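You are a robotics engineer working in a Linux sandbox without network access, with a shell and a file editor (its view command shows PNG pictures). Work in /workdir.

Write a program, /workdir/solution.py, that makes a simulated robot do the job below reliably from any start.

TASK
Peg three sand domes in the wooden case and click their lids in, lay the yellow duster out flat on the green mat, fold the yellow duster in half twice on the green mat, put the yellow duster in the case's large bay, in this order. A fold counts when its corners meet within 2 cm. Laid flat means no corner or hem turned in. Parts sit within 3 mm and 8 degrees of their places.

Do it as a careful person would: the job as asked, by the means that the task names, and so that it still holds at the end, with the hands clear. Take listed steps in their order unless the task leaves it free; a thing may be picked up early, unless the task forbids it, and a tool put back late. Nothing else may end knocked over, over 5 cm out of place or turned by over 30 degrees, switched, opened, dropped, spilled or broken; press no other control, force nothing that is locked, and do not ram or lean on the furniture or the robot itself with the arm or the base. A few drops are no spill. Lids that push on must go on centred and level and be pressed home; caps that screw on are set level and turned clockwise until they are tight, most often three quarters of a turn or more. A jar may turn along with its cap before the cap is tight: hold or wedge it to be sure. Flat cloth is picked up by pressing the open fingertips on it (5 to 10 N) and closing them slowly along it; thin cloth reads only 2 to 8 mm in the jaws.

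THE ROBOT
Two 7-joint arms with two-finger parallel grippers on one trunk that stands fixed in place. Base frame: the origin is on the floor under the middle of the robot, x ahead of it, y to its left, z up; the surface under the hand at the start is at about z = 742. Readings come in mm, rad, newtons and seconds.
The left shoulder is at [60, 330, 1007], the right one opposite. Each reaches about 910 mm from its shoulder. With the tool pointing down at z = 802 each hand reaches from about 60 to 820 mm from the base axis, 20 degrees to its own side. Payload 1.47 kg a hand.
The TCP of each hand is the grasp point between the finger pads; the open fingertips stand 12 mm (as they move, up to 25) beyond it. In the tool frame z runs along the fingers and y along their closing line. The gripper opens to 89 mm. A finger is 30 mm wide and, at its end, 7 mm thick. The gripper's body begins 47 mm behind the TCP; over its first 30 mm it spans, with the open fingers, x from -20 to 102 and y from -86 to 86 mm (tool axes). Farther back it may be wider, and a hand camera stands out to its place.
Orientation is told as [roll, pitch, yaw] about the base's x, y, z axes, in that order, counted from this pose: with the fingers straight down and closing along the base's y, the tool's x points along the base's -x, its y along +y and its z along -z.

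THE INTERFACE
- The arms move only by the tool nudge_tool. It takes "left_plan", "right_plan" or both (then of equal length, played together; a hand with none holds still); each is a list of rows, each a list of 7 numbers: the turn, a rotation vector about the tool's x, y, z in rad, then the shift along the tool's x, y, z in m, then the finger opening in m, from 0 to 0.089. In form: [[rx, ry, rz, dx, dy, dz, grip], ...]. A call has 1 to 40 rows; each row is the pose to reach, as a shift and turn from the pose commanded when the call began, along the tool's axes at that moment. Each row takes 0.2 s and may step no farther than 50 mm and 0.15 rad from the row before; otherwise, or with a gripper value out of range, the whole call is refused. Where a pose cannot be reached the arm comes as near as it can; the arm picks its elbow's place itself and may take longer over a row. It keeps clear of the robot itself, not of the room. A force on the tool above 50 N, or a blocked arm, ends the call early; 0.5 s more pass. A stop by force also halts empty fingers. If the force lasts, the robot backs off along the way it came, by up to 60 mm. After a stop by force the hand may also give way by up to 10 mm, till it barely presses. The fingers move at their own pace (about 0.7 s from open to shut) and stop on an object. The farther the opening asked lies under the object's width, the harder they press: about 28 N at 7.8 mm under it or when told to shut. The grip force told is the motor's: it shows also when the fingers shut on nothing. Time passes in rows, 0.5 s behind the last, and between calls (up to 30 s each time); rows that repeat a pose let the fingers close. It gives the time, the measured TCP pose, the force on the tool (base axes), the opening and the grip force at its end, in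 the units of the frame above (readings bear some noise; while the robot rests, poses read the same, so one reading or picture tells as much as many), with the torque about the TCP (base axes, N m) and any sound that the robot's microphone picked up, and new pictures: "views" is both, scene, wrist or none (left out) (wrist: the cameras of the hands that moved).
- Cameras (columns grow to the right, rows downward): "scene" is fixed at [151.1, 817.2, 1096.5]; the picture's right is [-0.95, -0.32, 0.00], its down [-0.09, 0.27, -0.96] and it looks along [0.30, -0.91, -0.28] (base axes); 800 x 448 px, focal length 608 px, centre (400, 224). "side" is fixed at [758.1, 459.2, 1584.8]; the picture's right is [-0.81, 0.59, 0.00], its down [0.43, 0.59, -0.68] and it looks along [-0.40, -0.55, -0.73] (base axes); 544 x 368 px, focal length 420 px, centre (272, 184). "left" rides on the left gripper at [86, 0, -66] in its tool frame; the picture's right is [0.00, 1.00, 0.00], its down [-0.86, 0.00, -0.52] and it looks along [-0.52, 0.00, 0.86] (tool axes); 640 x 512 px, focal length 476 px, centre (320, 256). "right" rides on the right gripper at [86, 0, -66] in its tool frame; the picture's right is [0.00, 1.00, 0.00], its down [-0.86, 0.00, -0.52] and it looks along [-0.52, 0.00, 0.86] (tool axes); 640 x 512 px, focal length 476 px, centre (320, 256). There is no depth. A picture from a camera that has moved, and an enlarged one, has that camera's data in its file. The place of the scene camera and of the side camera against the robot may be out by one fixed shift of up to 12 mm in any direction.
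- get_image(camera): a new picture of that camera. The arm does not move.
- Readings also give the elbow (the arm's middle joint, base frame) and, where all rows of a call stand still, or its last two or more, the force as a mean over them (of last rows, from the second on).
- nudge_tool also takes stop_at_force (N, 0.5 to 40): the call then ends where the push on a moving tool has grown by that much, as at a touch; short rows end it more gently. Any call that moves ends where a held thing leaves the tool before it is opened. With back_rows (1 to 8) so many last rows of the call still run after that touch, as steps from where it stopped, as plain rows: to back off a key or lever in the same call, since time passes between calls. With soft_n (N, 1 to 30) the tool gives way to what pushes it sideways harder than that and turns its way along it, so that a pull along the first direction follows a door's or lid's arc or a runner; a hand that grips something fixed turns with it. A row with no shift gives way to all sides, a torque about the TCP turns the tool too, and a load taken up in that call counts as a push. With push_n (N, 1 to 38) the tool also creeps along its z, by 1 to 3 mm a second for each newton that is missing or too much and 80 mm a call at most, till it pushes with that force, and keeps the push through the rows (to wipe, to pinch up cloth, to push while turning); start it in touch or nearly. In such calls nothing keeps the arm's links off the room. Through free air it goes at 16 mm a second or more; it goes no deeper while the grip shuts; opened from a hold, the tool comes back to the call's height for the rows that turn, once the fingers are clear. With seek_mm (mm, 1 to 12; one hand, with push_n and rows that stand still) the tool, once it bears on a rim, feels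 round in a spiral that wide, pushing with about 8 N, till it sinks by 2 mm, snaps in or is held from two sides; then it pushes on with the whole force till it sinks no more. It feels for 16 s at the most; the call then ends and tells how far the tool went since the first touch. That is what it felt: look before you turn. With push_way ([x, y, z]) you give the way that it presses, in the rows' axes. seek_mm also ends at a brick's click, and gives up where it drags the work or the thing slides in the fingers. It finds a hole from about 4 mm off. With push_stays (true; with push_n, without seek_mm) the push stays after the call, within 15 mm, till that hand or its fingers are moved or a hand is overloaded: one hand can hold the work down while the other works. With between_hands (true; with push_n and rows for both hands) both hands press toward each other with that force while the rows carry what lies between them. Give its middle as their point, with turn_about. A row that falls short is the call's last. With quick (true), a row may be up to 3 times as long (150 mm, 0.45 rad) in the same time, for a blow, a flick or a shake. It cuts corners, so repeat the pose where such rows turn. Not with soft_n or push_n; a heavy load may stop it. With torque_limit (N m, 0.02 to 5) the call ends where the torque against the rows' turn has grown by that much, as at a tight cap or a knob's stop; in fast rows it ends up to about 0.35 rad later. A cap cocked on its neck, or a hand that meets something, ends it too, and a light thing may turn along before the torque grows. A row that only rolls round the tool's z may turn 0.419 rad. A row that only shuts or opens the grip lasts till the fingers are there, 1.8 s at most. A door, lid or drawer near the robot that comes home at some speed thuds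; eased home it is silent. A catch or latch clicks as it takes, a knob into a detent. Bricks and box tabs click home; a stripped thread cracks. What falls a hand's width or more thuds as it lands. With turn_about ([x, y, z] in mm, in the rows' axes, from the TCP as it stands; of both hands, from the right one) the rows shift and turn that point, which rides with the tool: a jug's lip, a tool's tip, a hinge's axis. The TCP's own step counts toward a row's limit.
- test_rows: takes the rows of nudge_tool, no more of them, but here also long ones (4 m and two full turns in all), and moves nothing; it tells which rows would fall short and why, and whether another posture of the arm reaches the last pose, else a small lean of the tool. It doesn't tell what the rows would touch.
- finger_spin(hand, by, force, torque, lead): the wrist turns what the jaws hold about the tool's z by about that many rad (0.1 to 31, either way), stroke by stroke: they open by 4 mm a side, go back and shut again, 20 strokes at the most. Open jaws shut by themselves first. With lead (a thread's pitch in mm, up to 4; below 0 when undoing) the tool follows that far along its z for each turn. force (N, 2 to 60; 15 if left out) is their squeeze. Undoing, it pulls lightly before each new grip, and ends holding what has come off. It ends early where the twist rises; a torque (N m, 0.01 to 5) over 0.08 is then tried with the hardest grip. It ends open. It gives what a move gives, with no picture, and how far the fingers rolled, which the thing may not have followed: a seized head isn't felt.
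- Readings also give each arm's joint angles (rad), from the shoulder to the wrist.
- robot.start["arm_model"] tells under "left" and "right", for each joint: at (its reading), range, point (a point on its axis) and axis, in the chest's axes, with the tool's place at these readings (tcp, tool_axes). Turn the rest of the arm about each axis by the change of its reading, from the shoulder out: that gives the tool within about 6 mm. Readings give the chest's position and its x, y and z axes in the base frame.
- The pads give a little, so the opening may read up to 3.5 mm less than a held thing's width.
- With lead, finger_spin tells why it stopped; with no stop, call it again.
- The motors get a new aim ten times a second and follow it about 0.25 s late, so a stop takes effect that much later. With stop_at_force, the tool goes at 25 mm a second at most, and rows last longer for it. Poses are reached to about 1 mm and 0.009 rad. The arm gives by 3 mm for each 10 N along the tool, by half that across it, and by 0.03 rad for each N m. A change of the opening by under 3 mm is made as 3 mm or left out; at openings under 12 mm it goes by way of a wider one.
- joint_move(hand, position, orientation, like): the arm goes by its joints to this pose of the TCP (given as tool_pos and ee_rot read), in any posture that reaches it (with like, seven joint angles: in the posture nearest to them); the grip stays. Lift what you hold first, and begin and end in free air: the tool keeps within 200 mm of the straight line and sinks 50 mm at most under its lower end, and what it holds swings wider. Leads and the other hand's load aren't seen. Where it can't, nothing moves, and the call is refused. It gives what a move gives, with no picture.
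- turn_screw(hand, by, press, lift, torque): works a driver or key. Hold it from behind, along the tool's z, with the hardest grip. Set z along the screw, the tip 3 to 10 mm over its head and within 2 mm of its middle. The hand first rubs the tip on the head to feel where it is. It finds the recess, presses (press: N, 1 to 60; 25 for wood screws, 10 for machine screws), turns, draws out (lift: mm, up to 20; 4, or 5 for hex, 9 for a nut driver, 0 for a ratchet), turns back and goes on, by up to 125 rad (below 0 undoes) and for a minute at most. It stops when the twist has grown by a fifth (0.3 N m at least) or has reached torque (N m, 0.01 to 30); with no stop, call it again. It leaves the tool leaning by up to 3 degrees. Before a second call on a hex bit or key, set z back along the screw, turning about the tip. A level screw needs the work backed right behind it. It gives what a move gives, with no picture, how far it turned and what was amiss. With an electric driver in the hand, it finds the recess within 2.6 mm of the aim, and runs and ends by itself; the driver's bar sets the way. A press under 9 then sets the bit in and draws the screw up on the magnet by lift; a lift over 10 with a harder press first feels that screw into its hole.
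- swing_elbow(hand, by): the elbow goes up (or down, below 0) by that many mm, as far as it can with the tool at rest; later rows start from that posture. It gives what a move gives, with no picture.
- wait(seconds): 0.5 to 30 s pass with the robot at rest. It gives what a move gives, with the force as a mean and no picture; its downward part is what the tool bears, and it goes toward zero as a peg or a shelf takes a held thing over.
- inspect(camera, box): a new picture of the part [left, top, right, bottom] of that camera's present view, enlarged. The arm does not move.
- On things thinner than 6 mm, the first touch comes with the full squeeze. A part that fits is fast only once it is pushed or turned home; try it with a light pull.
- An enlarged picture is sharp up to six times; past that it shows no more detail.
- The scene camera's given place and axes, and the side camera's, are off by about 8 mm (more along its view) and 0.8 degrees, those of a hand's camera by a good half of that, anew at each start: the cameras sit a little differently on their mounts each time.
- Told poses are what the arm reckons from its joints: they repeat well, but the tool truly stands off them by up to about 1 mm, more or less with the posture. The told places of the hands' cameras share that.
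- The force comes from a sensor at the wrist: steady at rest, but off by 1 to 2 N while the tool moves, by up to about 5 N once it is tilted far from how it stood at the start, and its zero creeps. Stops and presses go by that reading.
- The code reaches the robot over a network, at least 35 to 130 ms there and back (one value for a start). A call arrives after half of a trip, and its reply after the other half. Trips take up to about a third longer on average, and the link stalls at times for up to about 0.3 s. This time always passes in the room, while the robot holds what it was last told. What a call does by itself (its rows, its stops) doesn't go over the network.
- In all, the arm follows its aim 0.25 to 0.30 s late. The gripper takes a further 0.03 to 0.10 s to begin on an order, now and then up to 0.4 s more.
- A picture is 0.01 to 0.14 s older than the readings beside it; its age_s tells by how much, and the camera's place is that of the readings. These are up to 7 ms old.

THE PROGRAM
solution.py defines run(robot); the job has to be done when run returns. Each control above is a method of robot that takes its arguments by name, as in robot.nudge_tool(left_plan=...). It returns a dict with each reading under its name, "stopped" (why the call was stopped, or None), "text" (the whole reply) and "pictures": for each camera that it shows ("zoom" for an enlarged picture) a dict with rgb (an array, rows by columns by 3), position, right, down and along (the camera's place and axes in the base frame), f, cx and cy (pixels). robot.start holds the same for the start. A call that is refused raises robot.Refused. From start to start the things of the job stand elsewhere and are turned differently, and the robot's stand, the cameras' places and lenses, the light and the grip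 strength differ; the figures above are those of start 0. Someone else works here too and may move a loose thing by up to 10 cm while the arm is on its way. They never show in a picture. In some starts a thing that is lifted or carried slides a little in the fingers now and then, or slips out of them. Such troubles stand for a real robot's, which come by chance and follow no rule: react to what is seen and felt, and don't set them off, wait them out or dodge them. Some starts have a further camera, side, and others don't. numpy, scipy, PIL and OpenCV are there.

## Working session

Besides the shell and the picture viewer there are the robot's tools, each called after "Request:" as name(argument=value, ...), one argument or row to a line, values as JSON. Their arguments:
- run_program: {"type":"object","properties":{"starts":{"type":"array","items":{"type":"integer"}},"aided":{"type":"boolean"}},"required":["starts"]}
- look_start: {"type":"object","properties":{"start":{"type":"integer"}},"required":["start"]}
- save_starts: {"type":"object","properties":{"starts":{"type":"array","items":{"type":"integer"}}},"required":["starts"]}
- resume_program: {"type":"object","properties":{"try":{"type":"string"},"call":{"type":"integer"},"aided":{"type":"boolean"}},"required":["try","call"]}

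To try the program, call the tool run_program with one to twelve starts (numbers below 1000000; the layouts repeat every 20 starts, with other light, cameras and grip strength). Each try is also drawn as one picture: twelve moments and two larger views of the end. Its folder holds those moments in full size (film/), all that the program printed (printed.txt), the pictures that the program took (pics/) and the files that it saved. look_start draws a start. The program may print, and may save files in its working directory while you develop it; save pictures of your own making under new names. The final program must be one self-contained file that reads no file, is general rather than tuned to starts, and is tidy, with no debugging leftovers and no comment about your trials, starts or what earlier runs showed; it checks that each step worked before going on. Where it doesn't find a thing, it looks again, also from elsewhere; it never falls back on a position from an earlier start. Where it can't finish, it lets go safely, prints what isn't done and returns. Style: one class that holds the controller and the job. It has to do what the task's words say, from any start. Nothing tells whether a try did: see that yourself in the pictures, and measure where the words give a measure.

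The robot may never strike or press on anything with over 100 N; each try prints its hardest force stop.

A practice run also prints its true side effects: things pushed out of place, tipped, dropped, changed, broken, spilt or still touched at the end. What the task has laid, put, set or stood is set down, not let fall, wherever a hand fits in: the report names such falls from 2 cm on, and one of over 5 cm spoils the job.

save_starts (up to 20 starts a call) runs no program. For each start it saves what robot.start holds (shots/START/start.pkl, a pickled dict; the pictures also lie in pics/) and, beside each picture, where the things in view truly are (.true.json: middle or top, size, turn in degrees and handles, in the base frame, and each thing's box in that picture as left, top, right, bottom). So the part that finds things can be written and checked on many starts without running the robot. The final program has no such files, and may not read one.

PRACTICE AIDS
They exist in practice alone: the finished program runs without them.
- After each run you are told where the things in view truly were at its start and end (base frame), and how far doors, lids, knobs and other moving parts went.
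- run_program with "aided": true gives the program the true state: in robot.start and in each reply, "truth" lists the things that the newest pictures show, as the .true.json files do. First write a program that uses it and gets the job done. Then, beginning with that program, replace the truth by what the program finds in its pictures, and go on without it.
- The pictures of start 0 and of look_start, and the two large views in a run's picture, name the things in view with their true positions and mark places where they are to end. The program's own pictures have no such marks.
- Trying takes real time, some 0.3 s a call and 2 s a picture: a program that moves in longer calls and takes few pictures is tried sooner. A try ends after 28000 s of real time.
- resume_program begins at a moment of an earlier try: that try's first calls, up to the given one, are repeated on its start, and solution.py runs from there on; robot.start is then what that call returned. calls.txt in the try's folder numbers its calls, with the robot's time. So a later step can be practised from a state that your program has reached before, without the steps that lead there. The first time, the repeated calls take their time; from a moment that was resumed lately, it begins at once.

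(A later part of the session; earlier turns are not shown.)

```bash
cd /workdir; cat src/a_head.py src/b_job.py src/b_motion.py
```

```text
"""Pegs three domes in the case, clicks their lids in, then flattens, folds and stows the duster.

Lengths are in mm and angles in rad, in the base frame. A hand's attitude is (yaw, lean x, lean y):
the fingers point from straight down towards (lean x, lean y) by that vector's length.
"""
import itertools
import json, time  #dbg
from types import SimpleNamespace

import cv2
import numpy as np
from PIL import Image  #dbg
from scipy.optimize import least_squares
from scipy.spatial.distance import cdist
from scipy.spatial.transform import Rotation

HANDS = ('left', 'right')
SIGN = {'left': 1, 'right': -1}
TABLE = 742.0
DOWN = np.diag([-1.0, 1.0, -1.0])
UP = np.array([0.0, 0.0, 1.0])
CAMERA, CAMERA_TILT = np.array([86.0, 0.0, -66.0]), 0.544
FINGERTIP = np.array([0.0, 0.0, 25.0])
PAD = 29.0
UPPER_ARM, FOREARM = 297.7, 351.2
# Balls that enclose a hand (tool axes), and the radii of those along its arm from the wrist back.
HAND_BALLS = np.array([[0, 0, 5, 22], [0, 0, -60, 48], [80, 0, -70, 34], [0, 0, -125, 48], [0, 0, -190, 50],
                       [0, 0, -247, 62]], float)
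RADII = np.r_[HAND_BALLS[:, 3], 75, 60, 65, 90, 65]
HAND_EDGES = np.array([[102, 28, -47], [102, -28, -47], [104, 0, -80], [-20, 62, -47], [-20, -62, -47],
                       [20, 62, -47], [20, -62, -47], [-45, 0, -95]], float)
# Points on a finger: across it, outward from its pad, and back from its tip.
FINGER = np.array([(x, y, z) for x in np.linspace(-14.5, 14.5, 7) for y, z in (
    (0, 0), (3.5, 0), (7, 0), (7, 4), (7, 8), (7, 12), (12, 17), (12, 21), (20, 26), (20, 34), (20, 45),
    (0, 6), (0, 12), (0, 18), (0, 24))])
LEANS = np.array([v for v in itertools.product(np.arange(-20, 21) * 0.05, repeat=2) if np.hypot(*v) < 1.03])

GRID = 50.0
CASE_HALF, BOARD_HALF = np.array([152.0, 115.0]), np.array([100.0, 55.0])
CASE_FLOOR, CASE_TOP, BOARD_TOP, PEG_TOP = TABLE + 6, TABLE + 24, TABLE + 8, TABLE + 13.3
BAY_OFFSET, BAY_HALF, PEG_OFFSET, PEG_BAY_HALF = 37.0, 109.0, -112.2, 33.8
PEG_ROW = (-68.5, 0.0, 68.5)
DUSTER = np.array([312.0, 330.0])
SIDE = DUSTER.mean()
# Paths of a fingertip towards a corner of the folded duster: how far from the corner, and how high.
STROKE = [(80, 28), (55, 13), (35, 8), (12, 7)]
PATS = [(u, z) for u in (68, 54, 40, 26) for z in (22, 6, 6, 20)] + [(12, 20), (12, 9)]


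class Trouble(Exception):
    """A step did not go as planned."""


def unit(v):
    v = np.asarray(v, float)
    return v / np.maximum(np.linalg.norm(v, axis=-1, keepdims=True), 1e-9)


def norm(v):
    return np.linalg.norm(v, axis=-1)


def wrap(angle, period=2 * np.pi):
    return (angle + period / 2) % period - period / 2


def heading(angle):
    return np.array([np.cos(angle), np.sin(angle)])


def bearing(v):
    return np.arctan2(v[..., 1], v[..., 0])


def perp(v):
    return np.array([-v[1], v[0]])


def cross(a, b):
    return a[..., 0] * b[..., 1] - a[..., 1] * b[..., 0]


def at(xy, z):
    return np.array([xy[0], xy[1], z], float)


def local(xy, pose):
    """Places in the axes of a pose (x, y, angle) on the table."""
    ahead = heading(pose[2])
    return (np.asarray(xy)[..., :2] - pose[:2]) @ np.stack([ahead, perp(ahead)], 1)


def placed(xy, pose):
    ahead = heading(pose[2])
    return pose[:2] + np.asarray(xy) @ np.stack([ahead, perp(ahead)])


def outside(*beyond):
    """The distance from a block, given how far a point lies beyond each pair of its faces; negative within."""
    beyond = np.stack(np.broadcast_arrays(*beyond), -1)
    return norm(np.maximum(beyond, 0)) + np.minimum(beyond.max(-1), 0)


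def tip_length(opening):
    """How far the fingertips stand beyond the TCP."""
    return FINGERTIP[2] - 13 * (opening / 89) ** 2.5


def finger_points(opening):
    return np.concatenate([FINGER * [1, side, -1] + [0, side * opening / 2, tip_length(opening)] for side in (1, -1)])


def axes_of(attitude):
    """The tool's axes (columns) for one attitude or an array of them."""
    o = np.asarray(attitude, float)
    zero = np.zeros_like(o[..., 0])
    lean = Rotation.from_rotvec(np.stack([o[..., 2], -o[..., 1], zero], -1))
    return (lean * Rotation.from_rotvec(np.stack([zero, zero, o[..., 0]], -1))).as_matrix() @ DOWN


def attitude_of(axes, yaw_near):
    lean = unit(axes[:2, 2]) * np.arccos(np.clip(-axes[2, 2], -1, 1))
    upright = Rotation.from_rotvec([-lean[1], lean[0], 0]).as_matrix() @ axes
    return np.array([yaw_near + wrap(bearing(-upright[:2, 0]) - yaw_near), *lean])


def angle_between(axes_a, axes_b):
    return Rotation.from_matrix(axes_a.T @ axes_b).magnitude()


def project(pic, points):
    d = np.asarray(points, float) - pic['position']
    depth = np.maximum(d @ pic['along'], 1e-3)
    return np.stack([pic['cx'] + pic['f'] * (d @ pic['right']) / depth,
                     pic['cy'] + pic['f'] * (d @ pic['down']) / depth], -1)


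def rays(pic, pixels):
    uv = np.asarray(pixels, float)
    return pic['along'] + ((uv[..., :1] - pic['cx']) * pic['right'] + (uv[..., 1:] - pic['cy']) * pic['down']) / pic['f']


def on_plane(pic, pixels, z):
    d = rays(pic, pixels)
    return pic['position'] + d * (z - pic['position'][2]) / d[..., 2:]


class Job:
    """The controller of both arms and the job that it does."""

    def __init__(self, robot):
        self.robot = robot
        self.reply = robot.start
        model = self.reply['arm_model']
        self.shoulder = {h: np.add(self.reply['chest position'], model[h]['point'][0]) for h in HANDS}
        self.sense = {h: np.sign(model[h]['axis'][0][2]) for h in HANDS}
        self.links = {h: SimpleNamespace(**{k: np.array(v, float) for k, v in model[h].items()}) for h in HANDS}
        self.place, self.attitude, self.grip = {}, {}, {}
        for h in HANDS:
            self.sync(h, rewind=True)
            self.grip[h] = 0.0 if self.read(h, 'finger_force') > 3 else min(89.0, float(self.read(h, 'width')))
        self.wall = self.shoulder['right'][1] - 160
        self.mounts, self.lenses = {h: np.zeros(6) for h in HANDS}, {}
        self.mat, self.near_x, self.left_y, self.case, self.board = None, None, None, None, None
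        self.free, self.loose, self.mistaken, self.held = None, {}, [], None
        self.pegged, self.lidded = [None] * 3, [None] * 3
        self.snaps, self.board_pushes = 0, 0
        self.random = np.random.default_rng(0)
        self.truth, self.shots, self.t0, self.mode = robot.start.get('truth'), 0, time.time(), {}  #dbg

    # ------------------------------------------------------------------ the arms' geometry

    def read(self, hand, name):
        return np.array(self.reply[f'{hand}_{name}'], float)

    def easy_yaw(self, hand, place):
        """The yaw that leaves the last joint in the middle of its range."""
        return bearing(np.asarray(place)[:2] - self.shoulder[hand][:2]) - np.pi

    def arm(self, hand, places, attitudes):
        """Where the arm lies for an array of tool poses, with its elbow up."""
        shoulder, axes = self.shoulder[hand], axes_of(attitudes)
        z = axes[..., 2]
        hand_balls = places[:, None] + HAND_BALLS[:, :3] @ axes.transpose(0, 2, 1)
        flange = hand_balls[:, -1]
        offset = unit((flange - shoulder) * [1, 1, 0])
        for _ in range(3):
            offset = unit(offset - z * (offset * z).sum(1, keepdims=True))
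            wrist = flange - 76 * offset
            span, out = norm(wrist - shoulder), unit((wrist - shoulder) * [1, 1, 0])
            rise = np.arcsin((wrist - shoulder)[:, 2] / span) + np.arccos(
                np.clip((UPPER_ARM ** 2 + span ** 2 - FOREARM ** 2) / (2 * UPPER_ARM * span), -1, 1))
            elbow = shoulder + UPPER_ARM * (out * np.cos(rise)[:, None] + UP * np.sin(rise)[:, None])
            dip = np.arctan2((wrist - elbow)[:, 2], ((wrist - elbow) * out).sum(1)) - 0.222
            forearm = out * np.cos(dip)[:, None] + UP * np.sin(dip)[:, None]
            bend = np.arctan2((z * out).sum(1) * np.sin(dip) - z[:, 2] * np.cos(dip), (z * forearm).sum(1))
            offset = np.where(bend[:, None] > 0.15, forearm, out)
        offset = unit(flange - wrist)
        guess = bearing(places - shoulder) - np.pi - attitudes[:, 0]
        roll = guess + wrap(np.arctan2(-(offset * axes[..., 1]).sum(1), (offset * axes[..., 0]).sum(1)) - guess)
        links = [wrist, (2 * wrist + elbow) / 3, (wrist + 2 * elbow) / 3, elbow, (elbow + shoulder) / 2]
        return SimpleNamespace(axes=axes, balls=np.concatenate([hand_balls, np.stack(links, 1)], 1), wrist=wrist,
                               elbow=elbow, out=out, span=span, bend=bend, roll=roll)

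    def wall_shortfall(self, hand, arm):
        """By how much the arm comes too near the wall beside the table."""
        ahead = ((arm.elbow - self.shoulder[hand]) * arm.out).sum(1)
        swung = self.shoulder[hand][1] + 0.6 * np.minimum(ahead - 52, 0) + 52 * arm.out[:, 1]
        nearest = np.min([(arm.balls[:, :6, 1] - RADII[:6]).min(1) - 25, arm.wrist[:, 1] - 152,
                          np.minimum(arm.elbow[:, 1], swung) - 152], 0)
        return np.maximum(self.wall - nearest, 0)

    def misfit(self, hand, places, attitudes, nearest=190):
        """Zero for tool poses that the arm reaches clear of the room, with its wrist no nearer than that to its
        shoulder; else about the mm that it lacks."""
        arm = self.arm(hand, places, attitudes)
        edges = places[:, None] + HAND_EDGES @ arm.axes.transpose(0, 2, 1)
        lacks = [arm.span - 625, nearest - arm.span, 100 * (0.25 - arm.bend), 100 * (abs(arm.roll) - 2.8),
                 (self.ground(edges, 15) + 8 - edges[..., 2]).max(1),
                 (self.ground(arm.balls[:, 3:7], 40) + 8 + RADII[3:7] - arm.balls[:, 3:7, 2]).max(1)]
        return np.maximum(lacks, 0).sum(0) + self.wall_shortfall(hand, arm)

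    def ground(self, xy, margin):
        """The height of what stands at these places: the mat, the case's rim, its large bay or its domes."""
        if self.case is None:
            return np.full(xy.shape[:-1], TABLE)
        xy = local(xy, self.case)
        blocks = [((PEG_OFFSET, 0), np.array([21, 91]) + margin), ((BAY_OFFSET, 0), BAY_HALF - margin), (0, CASE_HALF + margin)]
        return np.select([(abs(xy - middle) < half).all(-1) for middle, half in blocks], [792.0, CASE_FLOOR, CASE_TOP], TABLE)

    def best_pose(self, hand, tip, yaw, lean=(0, 0), leans=LEANS, flat=True):
        """The pose that fits and leans most nearly as asked, with the fingertips (flat: their lowest edge) at tip."""
        for options in (np.array([lean], float), leans):
            attitudes = np.c_[np.full(len(options), yaw), options]
            axes = axes_of(attitudes)
            places = tip - axes @ FINGERTIP + flat * UP * (15 * abs(axes[:, 2, :1]) + 5 * abs(axes[:, 2, 1:2]))
            lack = self.misfit(hand, places, attitudes)
            cost = norm(options - lean) + 0.1 * lack
            k = np.argmin(cost)
            if lack[k] == 0:
                break
        return SimpleNamespace(place=places[k], attitude=attitudes[k], lack=lack[k], cost=cost[k])

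    def arms_gap(self, left, right):
        a, b = (self.arm(h, p.place[None], p.attitude[None]).balls[0] for h, p in zip(HANDS, (left, right)))
        return (norm(a[:, None] - b) - RADII[:, None] - RADII).min()

    def chain(self, hand, joints):
        """The TCP, the tool's axes, the elbow and the Jacobian for an array of joint angles."""
        links = self.links[hand]
        turn, shift = np.tile(np.eye(3), (len(joints), 1, 1)), self.shoulder[hand] - links.point[0]
        points, axes = [], []
        for point, axis, change in zip(links.point, unit(links.axis), (joints - links.at).T):
            points.append(turn @ point + shift)
            axes.append(turn @ axis)
            turn = turn @ Rotation.from_rotvec(np.outer(change, axis)).as_matrix()
            shift = points[-1] - turn @ point
        tcp = turn @ links.tcp + shift
        jacobian = np.concatenate([np.cross(axes, tcp - points) / 1000, axes], 2).transpose(1, 2, 0)
        return tcp, turn @ links.tool_axes.T, points[3], jacobian

    def reach(self, hand, joints, place, axes):
        """The joint angles and the elbow with which an arm reaches a pose nearby; like the arm, it changes them least."""
        for _ in range(2):
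            tcp, tool, elbow, jacobian = self.chain(hand, joints)
            error = np.c_[(place - tcp) / 1000, Rotation.from_matrix(axes @ tool.transpose(0, 2, 1)).as_rotvec()]
            inverse = jacobian.transpose(0, 2, 1) @ np.linalg.inv(jacobian @ jacobian.transpose(0, 2, 1) + 1e-5 * np.eye(6))
            joints = joints + (inverse @ error[..., None])[..., 0]
        return joints, elbow

    def elbow_room(self, hand, joints, way):
        """How far each of these postures keeps the elbow off the wall and high up, and the joints off their limits
        and off the shoulder's dead point, while the hand follows the way."""
        room, (low, high) = np.full(len(joints), np.inf), self.links[hand].range.T
        for (a, u), (b, v) in zip([(self.place[hand], self.attitude[hand])] + way, way):
            for s in np.linspace(0, 1, 2 + int(norm(b - a) / 30 + norm(v - u) / 0.15))[1:]:
                joints, elbow = self.reach(hand, joints, a + s * (b - a), axes_of(u + s * (v - u)))
                room = np.min([room, elbow[:, 1] - self.wall - 140, elbow[:, 2] - TABLE - 220, abs(elbow[:, 1]) - 60,
                               15 + 100 * np.minimum(joints - low, high - joints).min(1),
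                               50 * np.hypot(joints[:, 1], np.cos(joints[:, 2]))], 0)
        return room

    # ------------------------------------------------------------------ motion

    def order(self, control, **arguments):
        try:
            self.reply = control(**arguments)
        except self.robot.Refused as refusal:
            raise Trouble(f'a move was refused: {refusal}') from None
        self.watch()  #dbg

    def mind_elbow(self, hand, way):
        """Swivels an arm about its resting hand where the posture that it has leaves too little room on that way."""
        place, axes = self.place[hand], axes_of(self.attitude[hand])
        postures = [self.read(hand, 'joint angles')[None]]
        if self.elbow_room(hand, postures[0], way)[0] > 18:
            return
        for sign in (1, -1):
            onward = sign * np.eye(7)[0]
            for _ in range(12):
                free = np.linalg.svd(self.chain(hand, postures[-1])[3][0])[2][-1]
                onward = free * np.sign(free @ onward)
                postures.append(self.reach(hand, postures[-1] + 0.2 * onward, place, axes)[0])
            postures.reverse()
        postures = np.concatenate(postures)
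        room = self.elbow_room(hand, postures, way)
        room = np.minimum(room[1:-1], (room[:-2] + room[2:]) / 2)
        steps = int(np.argmax(np.minimum(room, 35) - 0.7 * abs(np.arange(-11, 12)))) - 11
        self.log('elbow', hand, steps, np.round(room[[11, 11 + steps]]))  #dbg
        for k in np.linspace(0, steps, 1 + (abs(steps) + 2) // 3)[1:]:
            self.move_joints(hand, place, axes, postures[12 + round(k)])
        if steps: self.log('   joints off', np.round(self.read(hand, 'joint angles') - postures[12 + steps], 2).tolist())  #dbg

    def sync(self, hand, rewind=False):
        """Takes the measured pose for the commanded one; with rewind, the yaw's whole turns come from the joints."""
        self.place[hand] = self.read(hand, 'tool_pos')
        if rewind:
            yaw = self.easy_yaw(hand, self.place[hand]) - self.sense[hand] * self.read(hand, 'joint angles')[6]
        else:
            yaw = self.attitude[hand][0]
        self.attitude[hand] = attitude_of(self.tool_axes(hand), yaw)

    def tool_axes(self, hand):
        return Rotation.from_euler('xyz', self.read(hand, 'ee_rot')).as_matrix() @ DOWN

    def fingertip(self, hand):
        return self.place[hand] + axes_of(self.attitude[hand]) @ FINGERTIP

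    def play(self, ways, step=45.0, hold=0, **options):
        """Takes the hands through their waypoints (place, attitude, opening; None keeps a value) together."""
        turn = 0.13
        if options.get('quick'):
            step, turn = 90.0, 0.33
        now = {h: (self.place[h], self.attitude[h], self.grip[h]) for h in ways}
        poses = {h: [] for h in ways}
        for points in zip(*ways.values()):
            goal = {h: [old if new is None else np.array(new, float) for old, new in zip(now[h], point)]
                    for h, point in zip(ways, points)}
            rows = max(1, *(int(np.ceil(max(norm(goal[h][0] - now[h][0]) / step,
                                            1.08 * norm(goal[h][1] - now[h][1]) / turn))) for h in ways))
            for h, s in itertools.product(ways, np.arange(1, rows + 1) / rows):
                poses[h].append((now[h][0] + s * (goal[h][0] - now[h][0]), now[h][1] + s * (goal[h][1] - now[h][1]),
                                 float(goal[h][2])))
            now = goal
        for h in ways:
            poses[h] += poses[h][-1:] * hold
        for first in range(0, max(map(len, poses.values())), 40):
            self.nudge({h: poses[h][first:first + 40] for h in ways}, options)
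            if self.reply['stopped']:
                if 'stop_at_force' in options:
                    return
                raise Trouble(self.reply['stopped'])

    def nudge(self, poses, options):
        plans = {}
        for h, rows in poses.items():
            back = axes_of(self.attitude[h]).T
            plans[h + '_plan'] = [[*map(float, Rotation.from_matrix(back @ axes_of(o)).as_rotvec()),
                                   *map(float, back @ (p - self.place[h]) / 1000), g / 1000] for p, o, g in rows]
        self.order(self.robot.nudge_tool, **plans, **options)
        self.snaps += any(line.startswith('heard') and 'snap' in line for line in self.reply['text'].split('\n'))
        worst = 0
        for h, rows in poses.items():
            self.place[h], self.attitude[h], self.grip[h] = rows[-1]
            off = norm(self.place[h] - self.read(h, 'tool_pos'))
            turned = angle_between(axes_of(self.attitude[h]), self.tool_axes(h))
            felt = self.reply['stopped'] or 'push_n' in options
            if felt or off > 1.5 or turned > 0.02:
                if not felt and (off > 6 or turned > 0.03): self.log('short', h, round(off, 1), round(turned, 3), self.notes())  #dbg
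                self.sync(h)
            else:
                self.place[h] = 0.65 * self.place[h] + 0.35 * self.read(h, 'tool_pos')
            worst = max(worst, 0 if felt else off + 100 * turned)
        if worst > 30:
            raise Trouble('a hand fell short of its aim')

    def shift(self, hands, by, grip=None, **options):
        self.play({h: [(self.place[h] + by, None, grip)] for h in hands}, **options)

    def free_pose(self, hand, place, attitude):
        """The pose, or one near it that fits: leant about the fingertips, and moved off the wall if need be."""
        pose = self.best_pose(hand, place + axes_of(attitude) @ FINGERTIP, attitude[0], attitude[1:], flat=False)
        aside = self.wall_shortfall(hand, self.arm(hand, pose.place[None], pose.attitude[None]))[0]
        return pose.place + [aside, aside, 0], pose.attitude

    def travel(self, goals, height=0.0):
        """Brings hands to (place, attitude, opening) through free air, no lower than height on the way."""
        ways = {}
        for h, (place, attitude, grip) in goals.items():
            start, end = (at(p, max(p[2], height)) for p in (self.place[h], place))
            ways[h] = [(*self.free_pose(h, start + s * (end - start), self.attitude[h] + s * (attitude - self.attitude[h])),
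                        grip if s else None) for s in np.linspace(0, 1, 5)] + [(place, attitude, grip)]
        if all(place[2] >= height for place, _, _ in goals.values()):
            ways = {h: way[:-2] + way[-1:] for h, way in ways.items()}
        if all(self.place[h][2] >= height for h in goals):
            ways = {h: way[1:] for h, way in ways.items()}
        for h, way in ways.items():
            self.mind_elbow(h, [pose[:2] for pose in way])
        self.play(ways, quick=True, hold=1)

    def move_joints(self, hand, place, axes, like):
        self.order(self.robot.joint_move, hand=hand, position=place.tolist(), like=[float(q) for q in like],
                   orientation=Rotation.from_matrix(axes @ DOWN).as_euler('xyz').tolist())
        self.sync(hand, rewind=True)
        if self.reply['stopped']:
            raise Trouble(self.reply['stopped'])

    def posture(self, hand, place, attitude):
        """Goes to a pose by the joints, ending with the elbow up and the shoulder half turned."""
        arm = self.arm(hand, place[None], attitude[None])
        way, sense = bearing(arm.out[0]), self.sense[hand]
        first = 0.5 * way + 0.1 if hand == 'right' else way
        self.move_joints(hand, place, axes_of(attitude), [sense * first, 0, sense * (way - first), 2, 0, 1.2, sense * arm.roll[0]])

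    def tidy_arm(self, hand):
        """Brings an elbow that has strayed sideways or down back up."""
        place, attitude = self.place[hand], self.attitude[hand]
        strayed = norm(self.read(hand, 'elbow') - self.arm(hand, place[None], attitude[None]).elbow[0])
        if strayed > 90 or abs(self.read(hand, 'joint angles')[0]) > 1.4:
            self.posture(hand, place, attitude)

    def open_wide(self, hand):
        if self.read(hand, 'width') < 87:
            self.shift([hand], 0, grip=89, hold=2)

    def view_pose(self, hand, aim, distance, yaw, tilt=0.0):
        """The pose that fits and has the camera look at aim from that far, as nearly as it can from straight above
        (or tilted by so much, with the tool more upright)."""
        lean = (tilt - CAMERA_TILT) * heading(yaw)
        attitudes = np.c_[np.full(len(LEANS) + 1, yaw), np.r_[[lean], LEANS]]
        axes = axes_of(attitudes)
        places = aim - axes @ (CAMERA + distance * np.array([-np.sin(CAMERA_TILT), 0, np.cos(CAMERA_TILT)]))
        k = np.argmin(norm(attitudes[:, 1:] - lean) + 0.1 * self.misfit(hand, places, attitudes))
        return places[k], attitudes[k]
```

```bash
cd /workdir; cat src/c_vision.py src/d_0survey.py | cut -c1-220; cat src/y_state.py
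```

```text
    # ------------------------------------------------------------------ pictures

    def picture(self, hand, name=None, box=None):
        """A picture of a hand's camera, or an enlarged part of it, with the camera's true place."""
        if box is None:
            reply = self.robot.get_image(camera=hand)
            self.truth = reply.get('truth', self.truth)  #dbg
            told = reply['pictures'][hand]
        else:
            told = self.robot.inspect(camera=hand, box=box)['pictures']['zoom']
        pic = {k: np.array(told[k], float) for k in ('position', 'right', 'down', 'along', 'f')}
        pic.update(rgb=np.asarray(told['rgb']), cx=told['cx'] - 0.5, cy=told['cy'] - 0.5, hand=hand)
        if box is None:
            self.lenses[hand] = pic['f'], pic['cx'], pic['cy'], *pic['rgb'].shape[1::-1]
        pic = self.mounted(pic, self.mounts[hand])
        if name: self.keep(pic, name + '_' + hand)  #dbg
        return pic

    def zoom(self, hand, aim, half, name=None):
        """An enlarged picture of all that lies within half of aim."""
        f, cx, cy, width, height = self.lenses[hand]
        x, y, z = (aim - self.read(hand, 'tool_pos')) @ self.tool_axes(hand) - CAMERA
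        down, along = -x * np.cos(CAMERA_TILT) - z * np.sin(CAMERA_TILT), z * np.cos(CAMERA_TILT) - x * np.sin(CAMERA_TILT)
        size = np.minimum(np.array([1.25, 1]) * half * f / along, [width / 2, height / 2])
        middle = np.clip([cx + f * y / along, cy + f * down / along], size, [width, height] - size)
        return self.picture(hand, name, [int(v) for v in (*(middle - size), *(middle + size))])

    @staticmethod
    def mounted(pic, error):
        """The picture with its camera shifted (mm) and turned (mrad) along the camera's own axes."""
        axes = np.stack([pic['right'], pic['down'], pic['along']], 1)
        right, down, along = (axes @ Rotation.from_rotvec(error[3:] / 1000).as_matrix()).T
        return dict(pic, position=pic['position'] + axes @ error[:3], right=right, down=down, along=along)

    @staticmethod
    def tints(pic, blur=1.0):
        """How much redder and bluer than the mat each pixel is, and its log brightness against the mat's."""
        log = np.log(cv2.GaussianBlur(pic['rgb'].astype(np.float32), (0, 0), blur) + 3)
        red, blue = log[..., 0] - log[..., 1], log[..., 2] - log[..., 1]
        lit = log[..., 1] > np.log(35)
        mat = lit & (red < np.percentile(red[lit], 4) + 0.12)
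        return red - np.median(red[mat]), blue - np.median(blue[mat]), log[..., 1] - np.median(log[..., 1][mat])

    def duster_mask(self, pic):
        red, blue, _ = self.tints(pic)
        yellow = ((blue < -0.33) & (red > 0.25) & (red < 0.62 - 0.08 * blue)).astype(np.uint8)
        count, labels = cv2.connectedComponents(cv2.morphologyEx(yellow, cv2.MORPH_OPEN, np.ones((6, 6), np.uint8)))
        deep = np.bincount(labels[(blue < -0.65) & (labels > 0)], minlength=count)
        if deep.max() < 300:
            return None
        mask = (labels == deep.argmax()).astype(np.uint8)
        rim = yellow | ((blue < -0.08) & (red > 0.42) & (red < 0.6))
        for _ in range(7):
            mask = cv2.dilate(mask, np.ones((3, 3), np.uint8)) & rim
        return cv2.morphologyEx(mask, cv2.MORPH_CLOSE, np.ones((3, 3), np.uint8))

    def duster_shape(self, pic, z=TABLE + 2):
        """The duster's outline seen from above, in steps of 2 mm anticlockwise, with its tips."""
        mask = self.duster_mask(pic)
        if mask is None:
            return None
        pixels = max(cv2.findContours(mask, cv2.RETR_EXTERNAL, cv2.CHAIN_APPROX_NONE)[0], key=cv2.contourArea)[:, 0]
        points = on_plane(pic, pixels, z)[:, :2]
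        points = sum(np.roll(points, k, 0) for k in (-1, 0, 1)) / 3
        area = cv2.contourArea(points.astype(np.float32), True)
        ring = np.r_[points, points[:1]][::1 if area > 0 else -1]
        run = np.r_[0, np.cumsum(norm(np.diff(ring, axis=0)))]
        line = np.stack([np.interp(np.arange(0, run[-1] - 1, 2.0), run, ring[:, k]) for k in (0, 1)], 1)
        cut = ~self.in_view(pic, pixels)
        return SimpleNamespace(line=line, area=abs(area), centre=line.mean(0), tips=self.tips(line),
                               cut=points[cut].mean(0) if cut.sum() > 3 else None)

    @staticmethod
    def in_view(pic, pixels):
        """Which pixels of a hand camera lie clear of the picture's border and of the open fingers."""
        height, width = pic['rgb'].shape[:2]
        u, v = pixels[..., 0], pixels[..., 1]
        x, y = abs(u - pic['cx']) / pic['f'], (v - pic['cy']) / pic['f']
        return (u > 1) & (v > 1) & (u < width - 2) & (v < height - 2) & ~((y > 0.225) & (x > np.maximum(0.46 - 0.35 * (y - 0.225), 0.39)))

    @staticmethod
    def tips(line):
        """The outline's sharp bends, each with its two straight edges and how well it passes for a real corner."""
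        count = len(line)
        before, after = np.roll(line, 14, 0) - line, np.roll(line, -14, 0) - line
        angles = np.arctan2(cross(after, before), (before * after).sum(1)) % (2 * np.pi)
        least = np.min([np.roll(angles, k) for k in range(-8, 9)], 0)
        found = []
        for i in np.flatnonzero((angles < 2.4) & (angles <= least)):
            edges = []
            for way in (1, -1):
                points = line[(i + way * np.arange(3, min(170, count // 2))) % count]
                n = 8
                while n < len(points) and abs(cross(points[:n] - points[0], unit(points[n] - points[0]))).max() < 2.5 + 0.02 * n:
                    n += 1
                near = points[:max(8, min(n - 4, 35))]
                along = np.linalg.svd(near - near.mean(0))[2][0]
                edges.append(SimpleNamespace(through=near.mean(0), length=2.0 * n + 4, points=points,
                                             along=along * np.sign(along @ (near[-1] - near[0]))))
            a, b = edges
            angle = np.arctan2(cross(a.along, b.along), a.along @ b.along) % (2 * np.pi)
            corner = line[i]
            if abs(angle - np.pi / 2) < 0.7:
                corner = a.through + a.along * cross(b.through - a.through, b.along) / cross(a.along, b.along)
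            blunt = norm(line - corner).min()
            real = (np.exp(-((angle - np.pi / 2) / 0.22) ** 2 - (max(blunt - 3, 0) / 4) ** 2)
                    * min(1, min(a.length, b.length) / 60))
            found.append(SimpleNamespace(index=i, point=line[i], corner=corner, angle=angles[i], edges=edges, real=real,
                                         blunt=blunt, inward=unit(unit(before[i]) + unit(after[i]))))
        return found

    def square_of(self, shape):
        """The four-sided figure that the outline follows: its corners, and how far the outline leaves it."""
        corners = cv2.boxPoints(cv2.minAreaRect(shape.line.astype(np.float32))).astype(float)
        corners = corners[::1 if cross(corners[1] - corners[0], corners[2] - corners[1]) > 0 else -1]
        for _ in range(2):
            along = unit(np.roll(corners, -1, 0) - corners)
            inside = cross(along, shape.line[:, None] - corners)
            sides = []
            for k in range(4):
                points = shape.line[abs(inside).argmin(1) == k]
                if len(points) < 20:
                    return None
                x = cv2.fitLine(points.astype(np.float32), cv2.DIST_HUBER, 0, 0.01, 0.01)[:, 0].astype(float)
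                sides.append((x[2:], x[:2]))
            if any(abs(cross(sides[k - 1][1], sides[k][1])) < 0.5 for k in range(4)):
                return None
            corners = np.array([p + u * cross(q - p, v) / cross(u, v) for (p, u), (q, v) in zip(sides, np.roll(sides, 1, 0))])
        inside = cross(unit(np.roll(corners, -1, 0) - corners), shape.line[:, None] - corners)
        return SimpleNamespace(line=shape.line, corners=corners, centre=corners.mean(0), sides=norm(np.roll(corners, -1, 0) - corners),
                               wavy=abs(inside).min(1).max(), blunt=norm(shape.line[:, None] - corners).min(0),
                               skew=abs(norm(corners[0] - corners[2]) - norm(corners[1] - corners[3])))


    # ------------------------------------------------------------------ finding the things

    def mat_mask(self, pic):
        red, blue, light = self.tints(pic, 2.0)
        return ((abs(red) < 0.15) & (abs(blue) < 0.15) & (light > -0.8)).astype(np.uint8)

    def grid_pixels(self, pic):
        """Pixels on the lines of the mat's grid."""
        mat = cv2.erode(self.mat_mask(pic), np.ones((11, 11), np.uint8)) > 0
        smooth = cv2.GaussianBlur(np.log(pic['rgb'].astype(np.float32).mean(2) + 3), (0, 0), 1.5)
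        xx, yy, xy = (cv2.Sobel(smooth, -1, *d) for d in ((2, 0), (0, 2), (1, 1)))
        ridge = np.hypot((xx - yy) / 2, xy) - (xx + yy) / 2
        pixels = np.argwhere(mat & (ridge > np.percentile(ridge[mat], 96)))[:, ::-1]
        return pixels[np.linspace(0, len(pixels) - 1, 1500).astype(int)]

    def calibrate(self, pics):
        """Finds how the cameras sit on the hands: all pictures must show one and the same square grid on the mat."""
        pixels = [self.grid_pixels(pic) for pic in pics]

        def on_mat(x):
            errors = dict(zip(HANDS, x[:12].reshape(2, 6)))
            return [on_plane(self.mounted(pic, errors[pic['hand']]), uv, TABLE) for pic, uv in zip(pics, pixels)]

        def off_grid(x):
            return wrap(local(np.concatenate(on_mat(x)), grid + x[12:] * [1, 1, 0.001]), GRID)

        def wave(angle):
            return np.exp(2j * np.pi / GRID * local(first, np.r_[first.mean(0)[:2], angle])).mean(0)

        x = np.zeros(15)
        first = on_mat(x)[0]
        angle = max(np.arange(-0.8, 0.8, 0.01), key=lambda a: abs(wave(a)).sum())
        grid = np.r_[placed(np.angle(wave(angle)) * GRID / 2 / np.pi, np.r_[first.mean(0)[:2], angle]), angle]
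        for gate in (14, 8, 4, 2.5, 2):
            off = abs(off_grid(x))
            on_line = (off < gate) & (off[:, ::-1] > gate)
            x = least_squares(lambda x: np.r_[off_grid(x)[on_line] / 2, x[:12] / np.tile(np.repeat([3, 5], 3), 2)], x,
                              loss='soft_l1', max_nfev=5).x
        self.log('CAL', np.round(x, 1).tolist(), np.round(np.median(abs(off_grid(x)).min(1).reshape(-1, 1500), 1), 2))  #dbg
        self.mounts = dict(zip(HANDS, x[:12].reshape(2, 6)))

    def plan_view(self, pic, layers, z, cell):
        """The places of a grid of cells at height z, and layers of a picture at these places (zero where unseen)."""
        middle = on_plane(pic, [pic['cx'], pic['cy']], z)
        steps = np.arange(-0.85, 0.85, cell / norm(middle - pic['position'])) * norm(middle - pic['position'])
        places = middle + np.stack(np.meshgrid(steps, steps, [0], indexing='ij'), -1)[:, :, 0]
        pixels = project(pic, places).astype(np.float32)
        seen = self.in_view(pic, pixels)
        return places, np.stack([cv2.remap(layer.astype(np.float32), pixels, None, cv2.INTER_LINEAR) * seen for layer in layers], -1)

    def mat_corner(self, pics):
        """The near right corner of as much of the mat as the pictures show."""
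        seen = []
        for pic in pics:
            mat = cv2.morphologyEx(self.mat_mask(pic), cv2.MORPH_OPEN, np.ones((15, 15), np.uint8))
            labels = cv2.connectedComponents(mat)[1]
            seen.append(on_plane(pic, np.argwhere(labels == np.bincount(labels[labels > 0]).argmax())[::7, ::-1], TABLE))
        return np.percentile(np.concatenate(seen)[:, :2], 0.02, axis=0)

    def find_box(self, pic, half, top, pattern, turn):
        """The pose of the box whose pattern (weights of wood and of maroon at its own places) fits the picture best,
        and how well it fits. The box is taken to lie beside the case, once that is known."""
        red, blue, _ = self.tints(pic)
        wood = (abs(red - 0.62) < 0.22) & (blue > -0.42)
        places, layers = self.plan_view(pic, [1.0 * wood - self.mat_mask(pic), red > 0.84], top - 4, 4.0)
        if half is BOARD_HALF:
            layers[(abs(local(places, self.case)) < CASE_HALF + 10).all(-1)] = 0
        steps = np.arange(-55, 56) * 4.0
        around, best = np.stack(np.meshgrid(steps, steps, indexing='ij'), -1), (-1, None)
        for angle in np.arange(-turn / 2, turn / 2, 0.06):
            weights = np.stack(pattern(local(around, np.array([0, 0, angle]))), -1).astype(np.float32)
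            scores = sum(cv2.filter2D(layers[..., k], -1, weights[..., k], borderType=cv2.BORDER_CONSTANT) for k in (0, 1))
            score = scores.max() / (abs(weights[..., 0]).sum() + np.maximum(weights[..., 1], 0).sum())
            if score > best[0]:
                best = score, np.r_[places.reshape(-1, 3)[scores.argmax(), :2], angle]
        return self.refine_box(pic, half, top, best[1]), best[0]

    def refine_box(self, pic, half, top, pose):
        """Draws the outline of a box that stands on the mat onto the picture's edges."""
        ways = np.repeat([[1, 0], [0, 1], [-1, 0], [0, -1]], 40, 0)
        points = (ways + ways[:, ::-1] * np.tile(np.linspace(-0.93, 0.93, 40), 4)[:, None]) * half
        mat = self.mat_mask(pic)
        for reach in (4, 3, 2, 1.5, 1, 1):
            xy, out = placed(points, pose), placed(ways, pose) - pose[:2]
            facing = ((pic['position'][:2] - xy) * out).sum(1) > 0
            edge = np.c_[xy, np.where(facing, TABLE, top)]
            along = project(pic, edge + np.cross(UP, np.c_[out, 0 * facing])) - project(pic, edge)
            pixels, normals = project(pic, edge), unit(along) @ [[0, 1], [-1, 0]]
            scale = ((project(pic, edge + np.c_[out, 0 * facing]) - pixels) * normals).sum(1)
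            off, weight = self.nearest_edges(pic, pixels, normals, reach * abs(scale).mean(), 1.0)
            beyond = (pixels + normals * (scale * 9)[:, None]).astype(np.float32)
            weight = weight * self.in_view(pic, pixels) * cv2.remap(mat, beyond[None], None, cv2.INTER_NEAREST)[0]
            rows = np.r_[np.c_[out, cross(xy - pose[:2], out), off / scale] * weight[:, None], np.diag([0.3, 0.3, 30, 0])]
            pose = pose + np.linalg.lstsq(rows[:, :3], rows[:, 3], rcond=None)[0]
        return pose

    def find_case(self, pic):
        def pattern(xy):
            body, near = ((abs(xy) < CASE_HALF + margin).all(-1) for margin in (0, 25))
            bay = (abs(xy - [PEG_OFFSET, 0]) < [PEG_BAY_HALF, BAY_HALF]).all(-1)
            return 1.0 * (body & ~bay) - (near & ~body), 4.0 * bay - 1.0 * (near & ~bay)

        return self.find_box(pic, CASE_HALF, CASE_TOP, pattern, 2 * np.pi)

    def find_board(self, pic):
        def pattern(xy):
            body, near = ((abs(xy) < BOARD_HALF + margin).all(-1) for margin in (0, 30))
            return 2.0 * body - near, 0.0 * body

        return self.find_box(pic, BOARD_HALF, BOARD_TOP, pattern, np.pi)

    def spots_of(self, pic, layer, z, inner, outer, least):
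        """The places on the mat round which a layer is higher at the inner radius than at the outer, on most sides;
        the strongest first."""
        places, view = self.plan_view(pic, [layer, np.ones_like(layer)], z, 1.0)
        view = cv2.GaussianBlur(view, (0, 0), 1.8)
        inside, around = (np.stack([np.roll(view, np.round(r * heading(a)).astype(int), (0, 1)) for a in np.arange(12) * np.pi / 6])
                          for r in (inner, outer))
        steps = np.sort((inside[..., 0] - around[..., 0]) * around[..., 1], 0)
        scores = steps[1:5].mean(0) * (places[..., 0] > self.mat[0] + 8)
        found = []
        while scores.max() > least:
            found.append(places.reshape(-1, 3)[scores.argmax()])
            scores[norm(places - found[-1]) < 1.2 * outer] = 0
        return found

    def free_places(self, pic, room):
        """Places with so much bare mat all round them."""
        places, mat = self.plan_view(pic, [self.mat_mask(pic)], TABLE, 5.0)
        return places[5 * cv2.distanceTransform((mat[..., 0] > 0.5).astype(np.uint8), cv2.DIST_L2, 3) > room]

    def survey(self):
        """Looks at the mat from far and near with both hands, for the cameras' true places and the room to work in."""
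        aims = {'left': at([430, 210], TABLE), 'right': at([490, -200], TABLE)}
        for h in HANDS:
            self.posture(h, *self.view_pose(h, aims[h], 560, -1.5 * np.pi))
        self.shift(HANDS, 0, grip=89)
        pics = [self.picture(h, 'A') for h in HANDS]
        self.mat = self.mat_corner(pics)
        self.case = self.find_case(pics[0])[0]
        self.travel({'left': (*self.view_pose('left', at(self.case[:2] + [0, 230], TABLE), 380, -np.pi), 89),
                     'right': (*self.view_pose('right', at([500, self.case[1] - 500], TABLE), 450, -np.pi), 89)})
        pics += [self.picture(h, 'B') for h in HANDS]
        self.mat = self.mat_corner(pics)
        self.wall = self.mat[1] - 30
        self.near_x = max(self.mat[0] + 25, 330 + 0.5 * max(0, self.wall + 620))
        self.left_y = self.case[1] - 170
        for h, aside in zip(HANDS, (280, -300)):
            free = np.concatenate([self.free_places(pic, 60) for pic in pics if pic['hand'] == h])
            if len(free):
                aims[h] = free[norm(free[:, :2] - [520, self.case[1] + aside]).argmin()]
        for turn in (1.4, -1.4):
            self.travel({h: (*self.view_pose(h, aims[h], far, self.easy_yaw(h, aims[h]) + turn, CAMERA_TILT), 89)
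                         for h, far in zip(HANDS, (190, 240))})
            pics += [self.picture(h, 'C') for h in HANDS]
        self.calibrate(pics)
        self.log('mat', np.round(self.mat), 'near', self.near_x)  #dbg

    def look_over(self, attempt=0):
        """Finds the case and the board from above, and the likely places of loose domes and lids.
        Later attempts look from elsewhere."""
        aside = np.array([0, 90]) + (attempt > 0) * 90 * heading(2.4 * attempt)
        for _ in range(3):
            pose = self.view_pose('left', at(self.case[:2] + aside, TABLE), 540, -1.5 * np.pi)
            self.travel({'left': (*pose, 89), 'right': self.rest_pose('right')}, 860)
            self.tidy_arm('left')
            pic = self.picture('left', 'over')
            case, score = self.find_case(pic)
            if score > 0.6:
                break
            aside = np.array([0, 0]) if aside.any() else self.random.uniform(-150, 150, 2)
            self.case = case if score > 0.35 else self.case
        else:
            raise Trouble('the case is not to be seen')
        self.case = case
        board, score = self.find_board(pic)
        self.board = board if score > 0.45 else None
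        self.free = self.free_places(pic, 50)
        red, blue, light = self.tints(pic)
        pale = (np.clip(blue / 0.35 + 0.85, 0, 1) * (light > 0.1) * (abs(red - 0.48) < 0.23)).astype(np.float32)
        domes = self.spots_of(pic, light + np.maximum(red - 0.4, 0) < -1.15, TABLE + 24, 14, 33, 0.2)
        lids = self.spots_of(pic, cv2.morphologyEx(pale, cv2.MORPH_OPEN, np.ones((3, 3))), TABLE + 10, 3, 11, 0.18)
        pegs = [self.peg(k) for k in range(3)]
        lids = [p for p in lids if all(norm(np.cross(p - d, unit(d - pic['position']))) > 24 for d in domes)
                and all(norm(p - peg) > 17 for peg in pegs)]
        domes = [p for p in domes if all(norm(p - peg) > 30 for peg, has in zip(pegs, self.pegged) if has)]
        self.loose = {'dome': domes, 'lid': lids}
        self.log('OVER case', np.round(self.case, 2).tolist(), 'board', np.round(board, 2).tolist(), {k: [np.round(p[:2]).astype(int).tolist() for p in v] for k, v in self.loose.items()})  #dbg

    def peg(self, k):
        return at(placed([PEG_OFFSET, PEG_ROW[k]], self.case), PEG_TOP)
    STATES = {'021_start20': {'cal': [2.9, -2.0, 9.7, 10.4, 2.1, 3.0, 3.6, 6.9, 0.2, -13.9, 0.4, 5.2], 'mat': [189.0, -602.0], 'near': 330.0, 'case': [390.32, 51.23, -0.0]}, '021_start21': {'cal': [-0.4, -1.5, 2.1, -8.7, 5.9, 7.9, 4.1, -0.4, 0.4, 1.1, -12.5, -0.0], 'mat': [197.0, -610.0], 'near': 330.0, 'case': [389.37, 49.31, 0.0]}, '021_start22': {'cal': [-1.4, 0.0, -3.3, 5.5, 1.6, 3.2, -0.7, -2.0, -1.0, 0.8, -1.5, -2.5], 'mat': [194.0, -509.0], 'near': 370.32478616262205, 'case': [389.79, 150.84, 0.0]}, '021_start23': {'cal': [1.4, 4.6, 2.7, -0.2, -0.3, -3.9, 4.7, -3.7, 3.4, 3.3, -8.9, 7.8], 'mat': [188.0, -510.0], 'near': 369.9152364411365, 'case': [388.62, 150.36, 0.0]}, '021_start25': {'cal': [-0.8, 2.1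, -9.8, 3.1, 4.9, -5.7, 2.4, -0.7, 10.1, -1.7, 5.4, 3.1], 'mat': [297.0, -506.0], 'near': 372.0925955263482, 'case': [489.51, 149.26, 0.0]}, '021_start26': {'cal': [5.9, 0.3, -0.1, -3.1, 2.8, -0.6, -4.7, -4.2, -13.2, -6.4, -4.3, 1.7], 'mat': [252.0, -660.0], 'near': 330.0, 'case': [439.66, 0.68, 0.0]}, '021_start30': {'cal': [-2.4, -2.9, -6.9, 4.2, 5.6, -2.6, -2.1, -1.6, 7.3, 4.7, -5.6, -1.3], 'mat': [295.0, -515.0], 'near': 367.6157217007981, 'case': [490.76, 149.31, -0.0]}, '021_start33': {'cal': [2.3, 5.2, -1.3, -8.5, 4.1, 8.5, 0.7, 3.1, -2.8, 3.0, 4.8, 4.9], 'mat': [305.0, -602.0], 'near': 330.0, 'case': [489.41, 50.45, -0.0]}, '021_start34': {'cal': [-1.0, 2.7, -2.3, -3.6, 3.0, -10.4, -0.5, -1.8, 2.5, 10.7, 1.4, 1.6], 'mat': [240.0, -459.0], 'near': 395.26978742300867, 'case': [439.69, 199.42, -0.0]}, '021_start35': {'cal': [1.0, 1.6, 0.2, 3.8, 1.6, 3.3, 0.2, -7.1, -0.3, -2.2, 2.6, -1.0], 'mat': [346.0, -455.0], 'near': 397.6615797151521, 'case': [540.14, 200.76, 0.0]}, '021_start37': {'cal': [0.1, -2.0, 12.6, -4.0, -3.2, -2.2, -0.3, -3.7, 2.2, -0.6, -0.6, 5.5], 'mat': [296.0, -607.0], 'near': 330.0, 'case': [491.23, 52.13, -0.0]}, '021_start38': {'cal': [-3.0, 2.4, 7.3, -1.6, 9.7, -6.7, -2.6, 0.7, 12.7, 0.2, -2.1, -1.8], 'mat': [344.0, -466.0], 'near': 392.04135430282736, 'case': [539.77, 201.33, -0.0]}}
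    MODEL = {'left': {'at': [0.08692, 0.09774, 0.39706, 1.79559, -0.03979, 1.25681, -2.64714], 'range': [[-3.05433, 3.05433], [-2.02458, 2.05949], [-3.05433, 3.05433], [-0.05236, 3.15905], [-3.05433, 3.05433], [-1.65806, 3.10669], [-3.05433, 3.05433]], 'point': [[60.0, 330.0, 0.0], [60.0, 330.0, 0.0], [88.5, 327.5, 291.6], [134.7, 303.1, 286.9], [444.0, 139.9, 254.5], [444.0, 139.9, 254.5], [510.8, 103.8, 157.4]], 'axis': [[0.0, 0.0, -1.0], [0.0868, 0.9962, 0.0], [-0.0973, 0.0085, -0.9952], [0.4634, 0.8853, -0.0378], [-0.8369, 0.4513, 0.3096], [0.4747, 0.8802, 0.0001], [0.0006, -0.0005, 1.0]], 'slides': [False, False, False, False, False, False, False], 'tcp': [510.7, 103.9, 7.6], 'tool_axes': [[-1.0, 0.0002, 0.0006], [0.0002, 1.0, 0.0005], [-0.0006, 0.0005, -1.0]]}, 'right': {'at': [1.31964, -0.71209, -0.7271, 2.10731, -0.4489, 1.60256, -2.43089], 'range': [[-3.05433, 3.05433], [-2.02458, 2.05949], [-3.05433, 3.05433], [-0.05236, 3.15905], [-3.05433, 3.05433], [-1.65806, 3.10669], [-3.05433, 3.05433]], 'point': [[60.0, -330.0, 0.0], [60.0, -330.0, 0.0], [12.4, -515.4, 221.8], [53.6, -495.4, 247.4], [333.2, -298.9, 328.4], [333.2, -298.9, 328.4], [390.8, -249.2, 231.5]], 'axis': [[0.0, 0.0, 1.0], [-0.9686, 0.2486, 0.0], [-0.1624, -0.6329, 0.757], [-0.5986, 0.6731, 0.4343], [0.7572, 0.6523, 0.0327], [-0.6527, 0.7576, 0.0006], [0.0004, 0.0011, -1.0]], 'slides': [False, False, False, False, False, False, False], 'tcp': [390.9, -249.1, 81.7], 'tool_axes': [[-1.0, -0.0005, -0.0004], [-0.0005, 1.0, 0.0011], [0.0004, 0.0011, -1.0]]}}
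```

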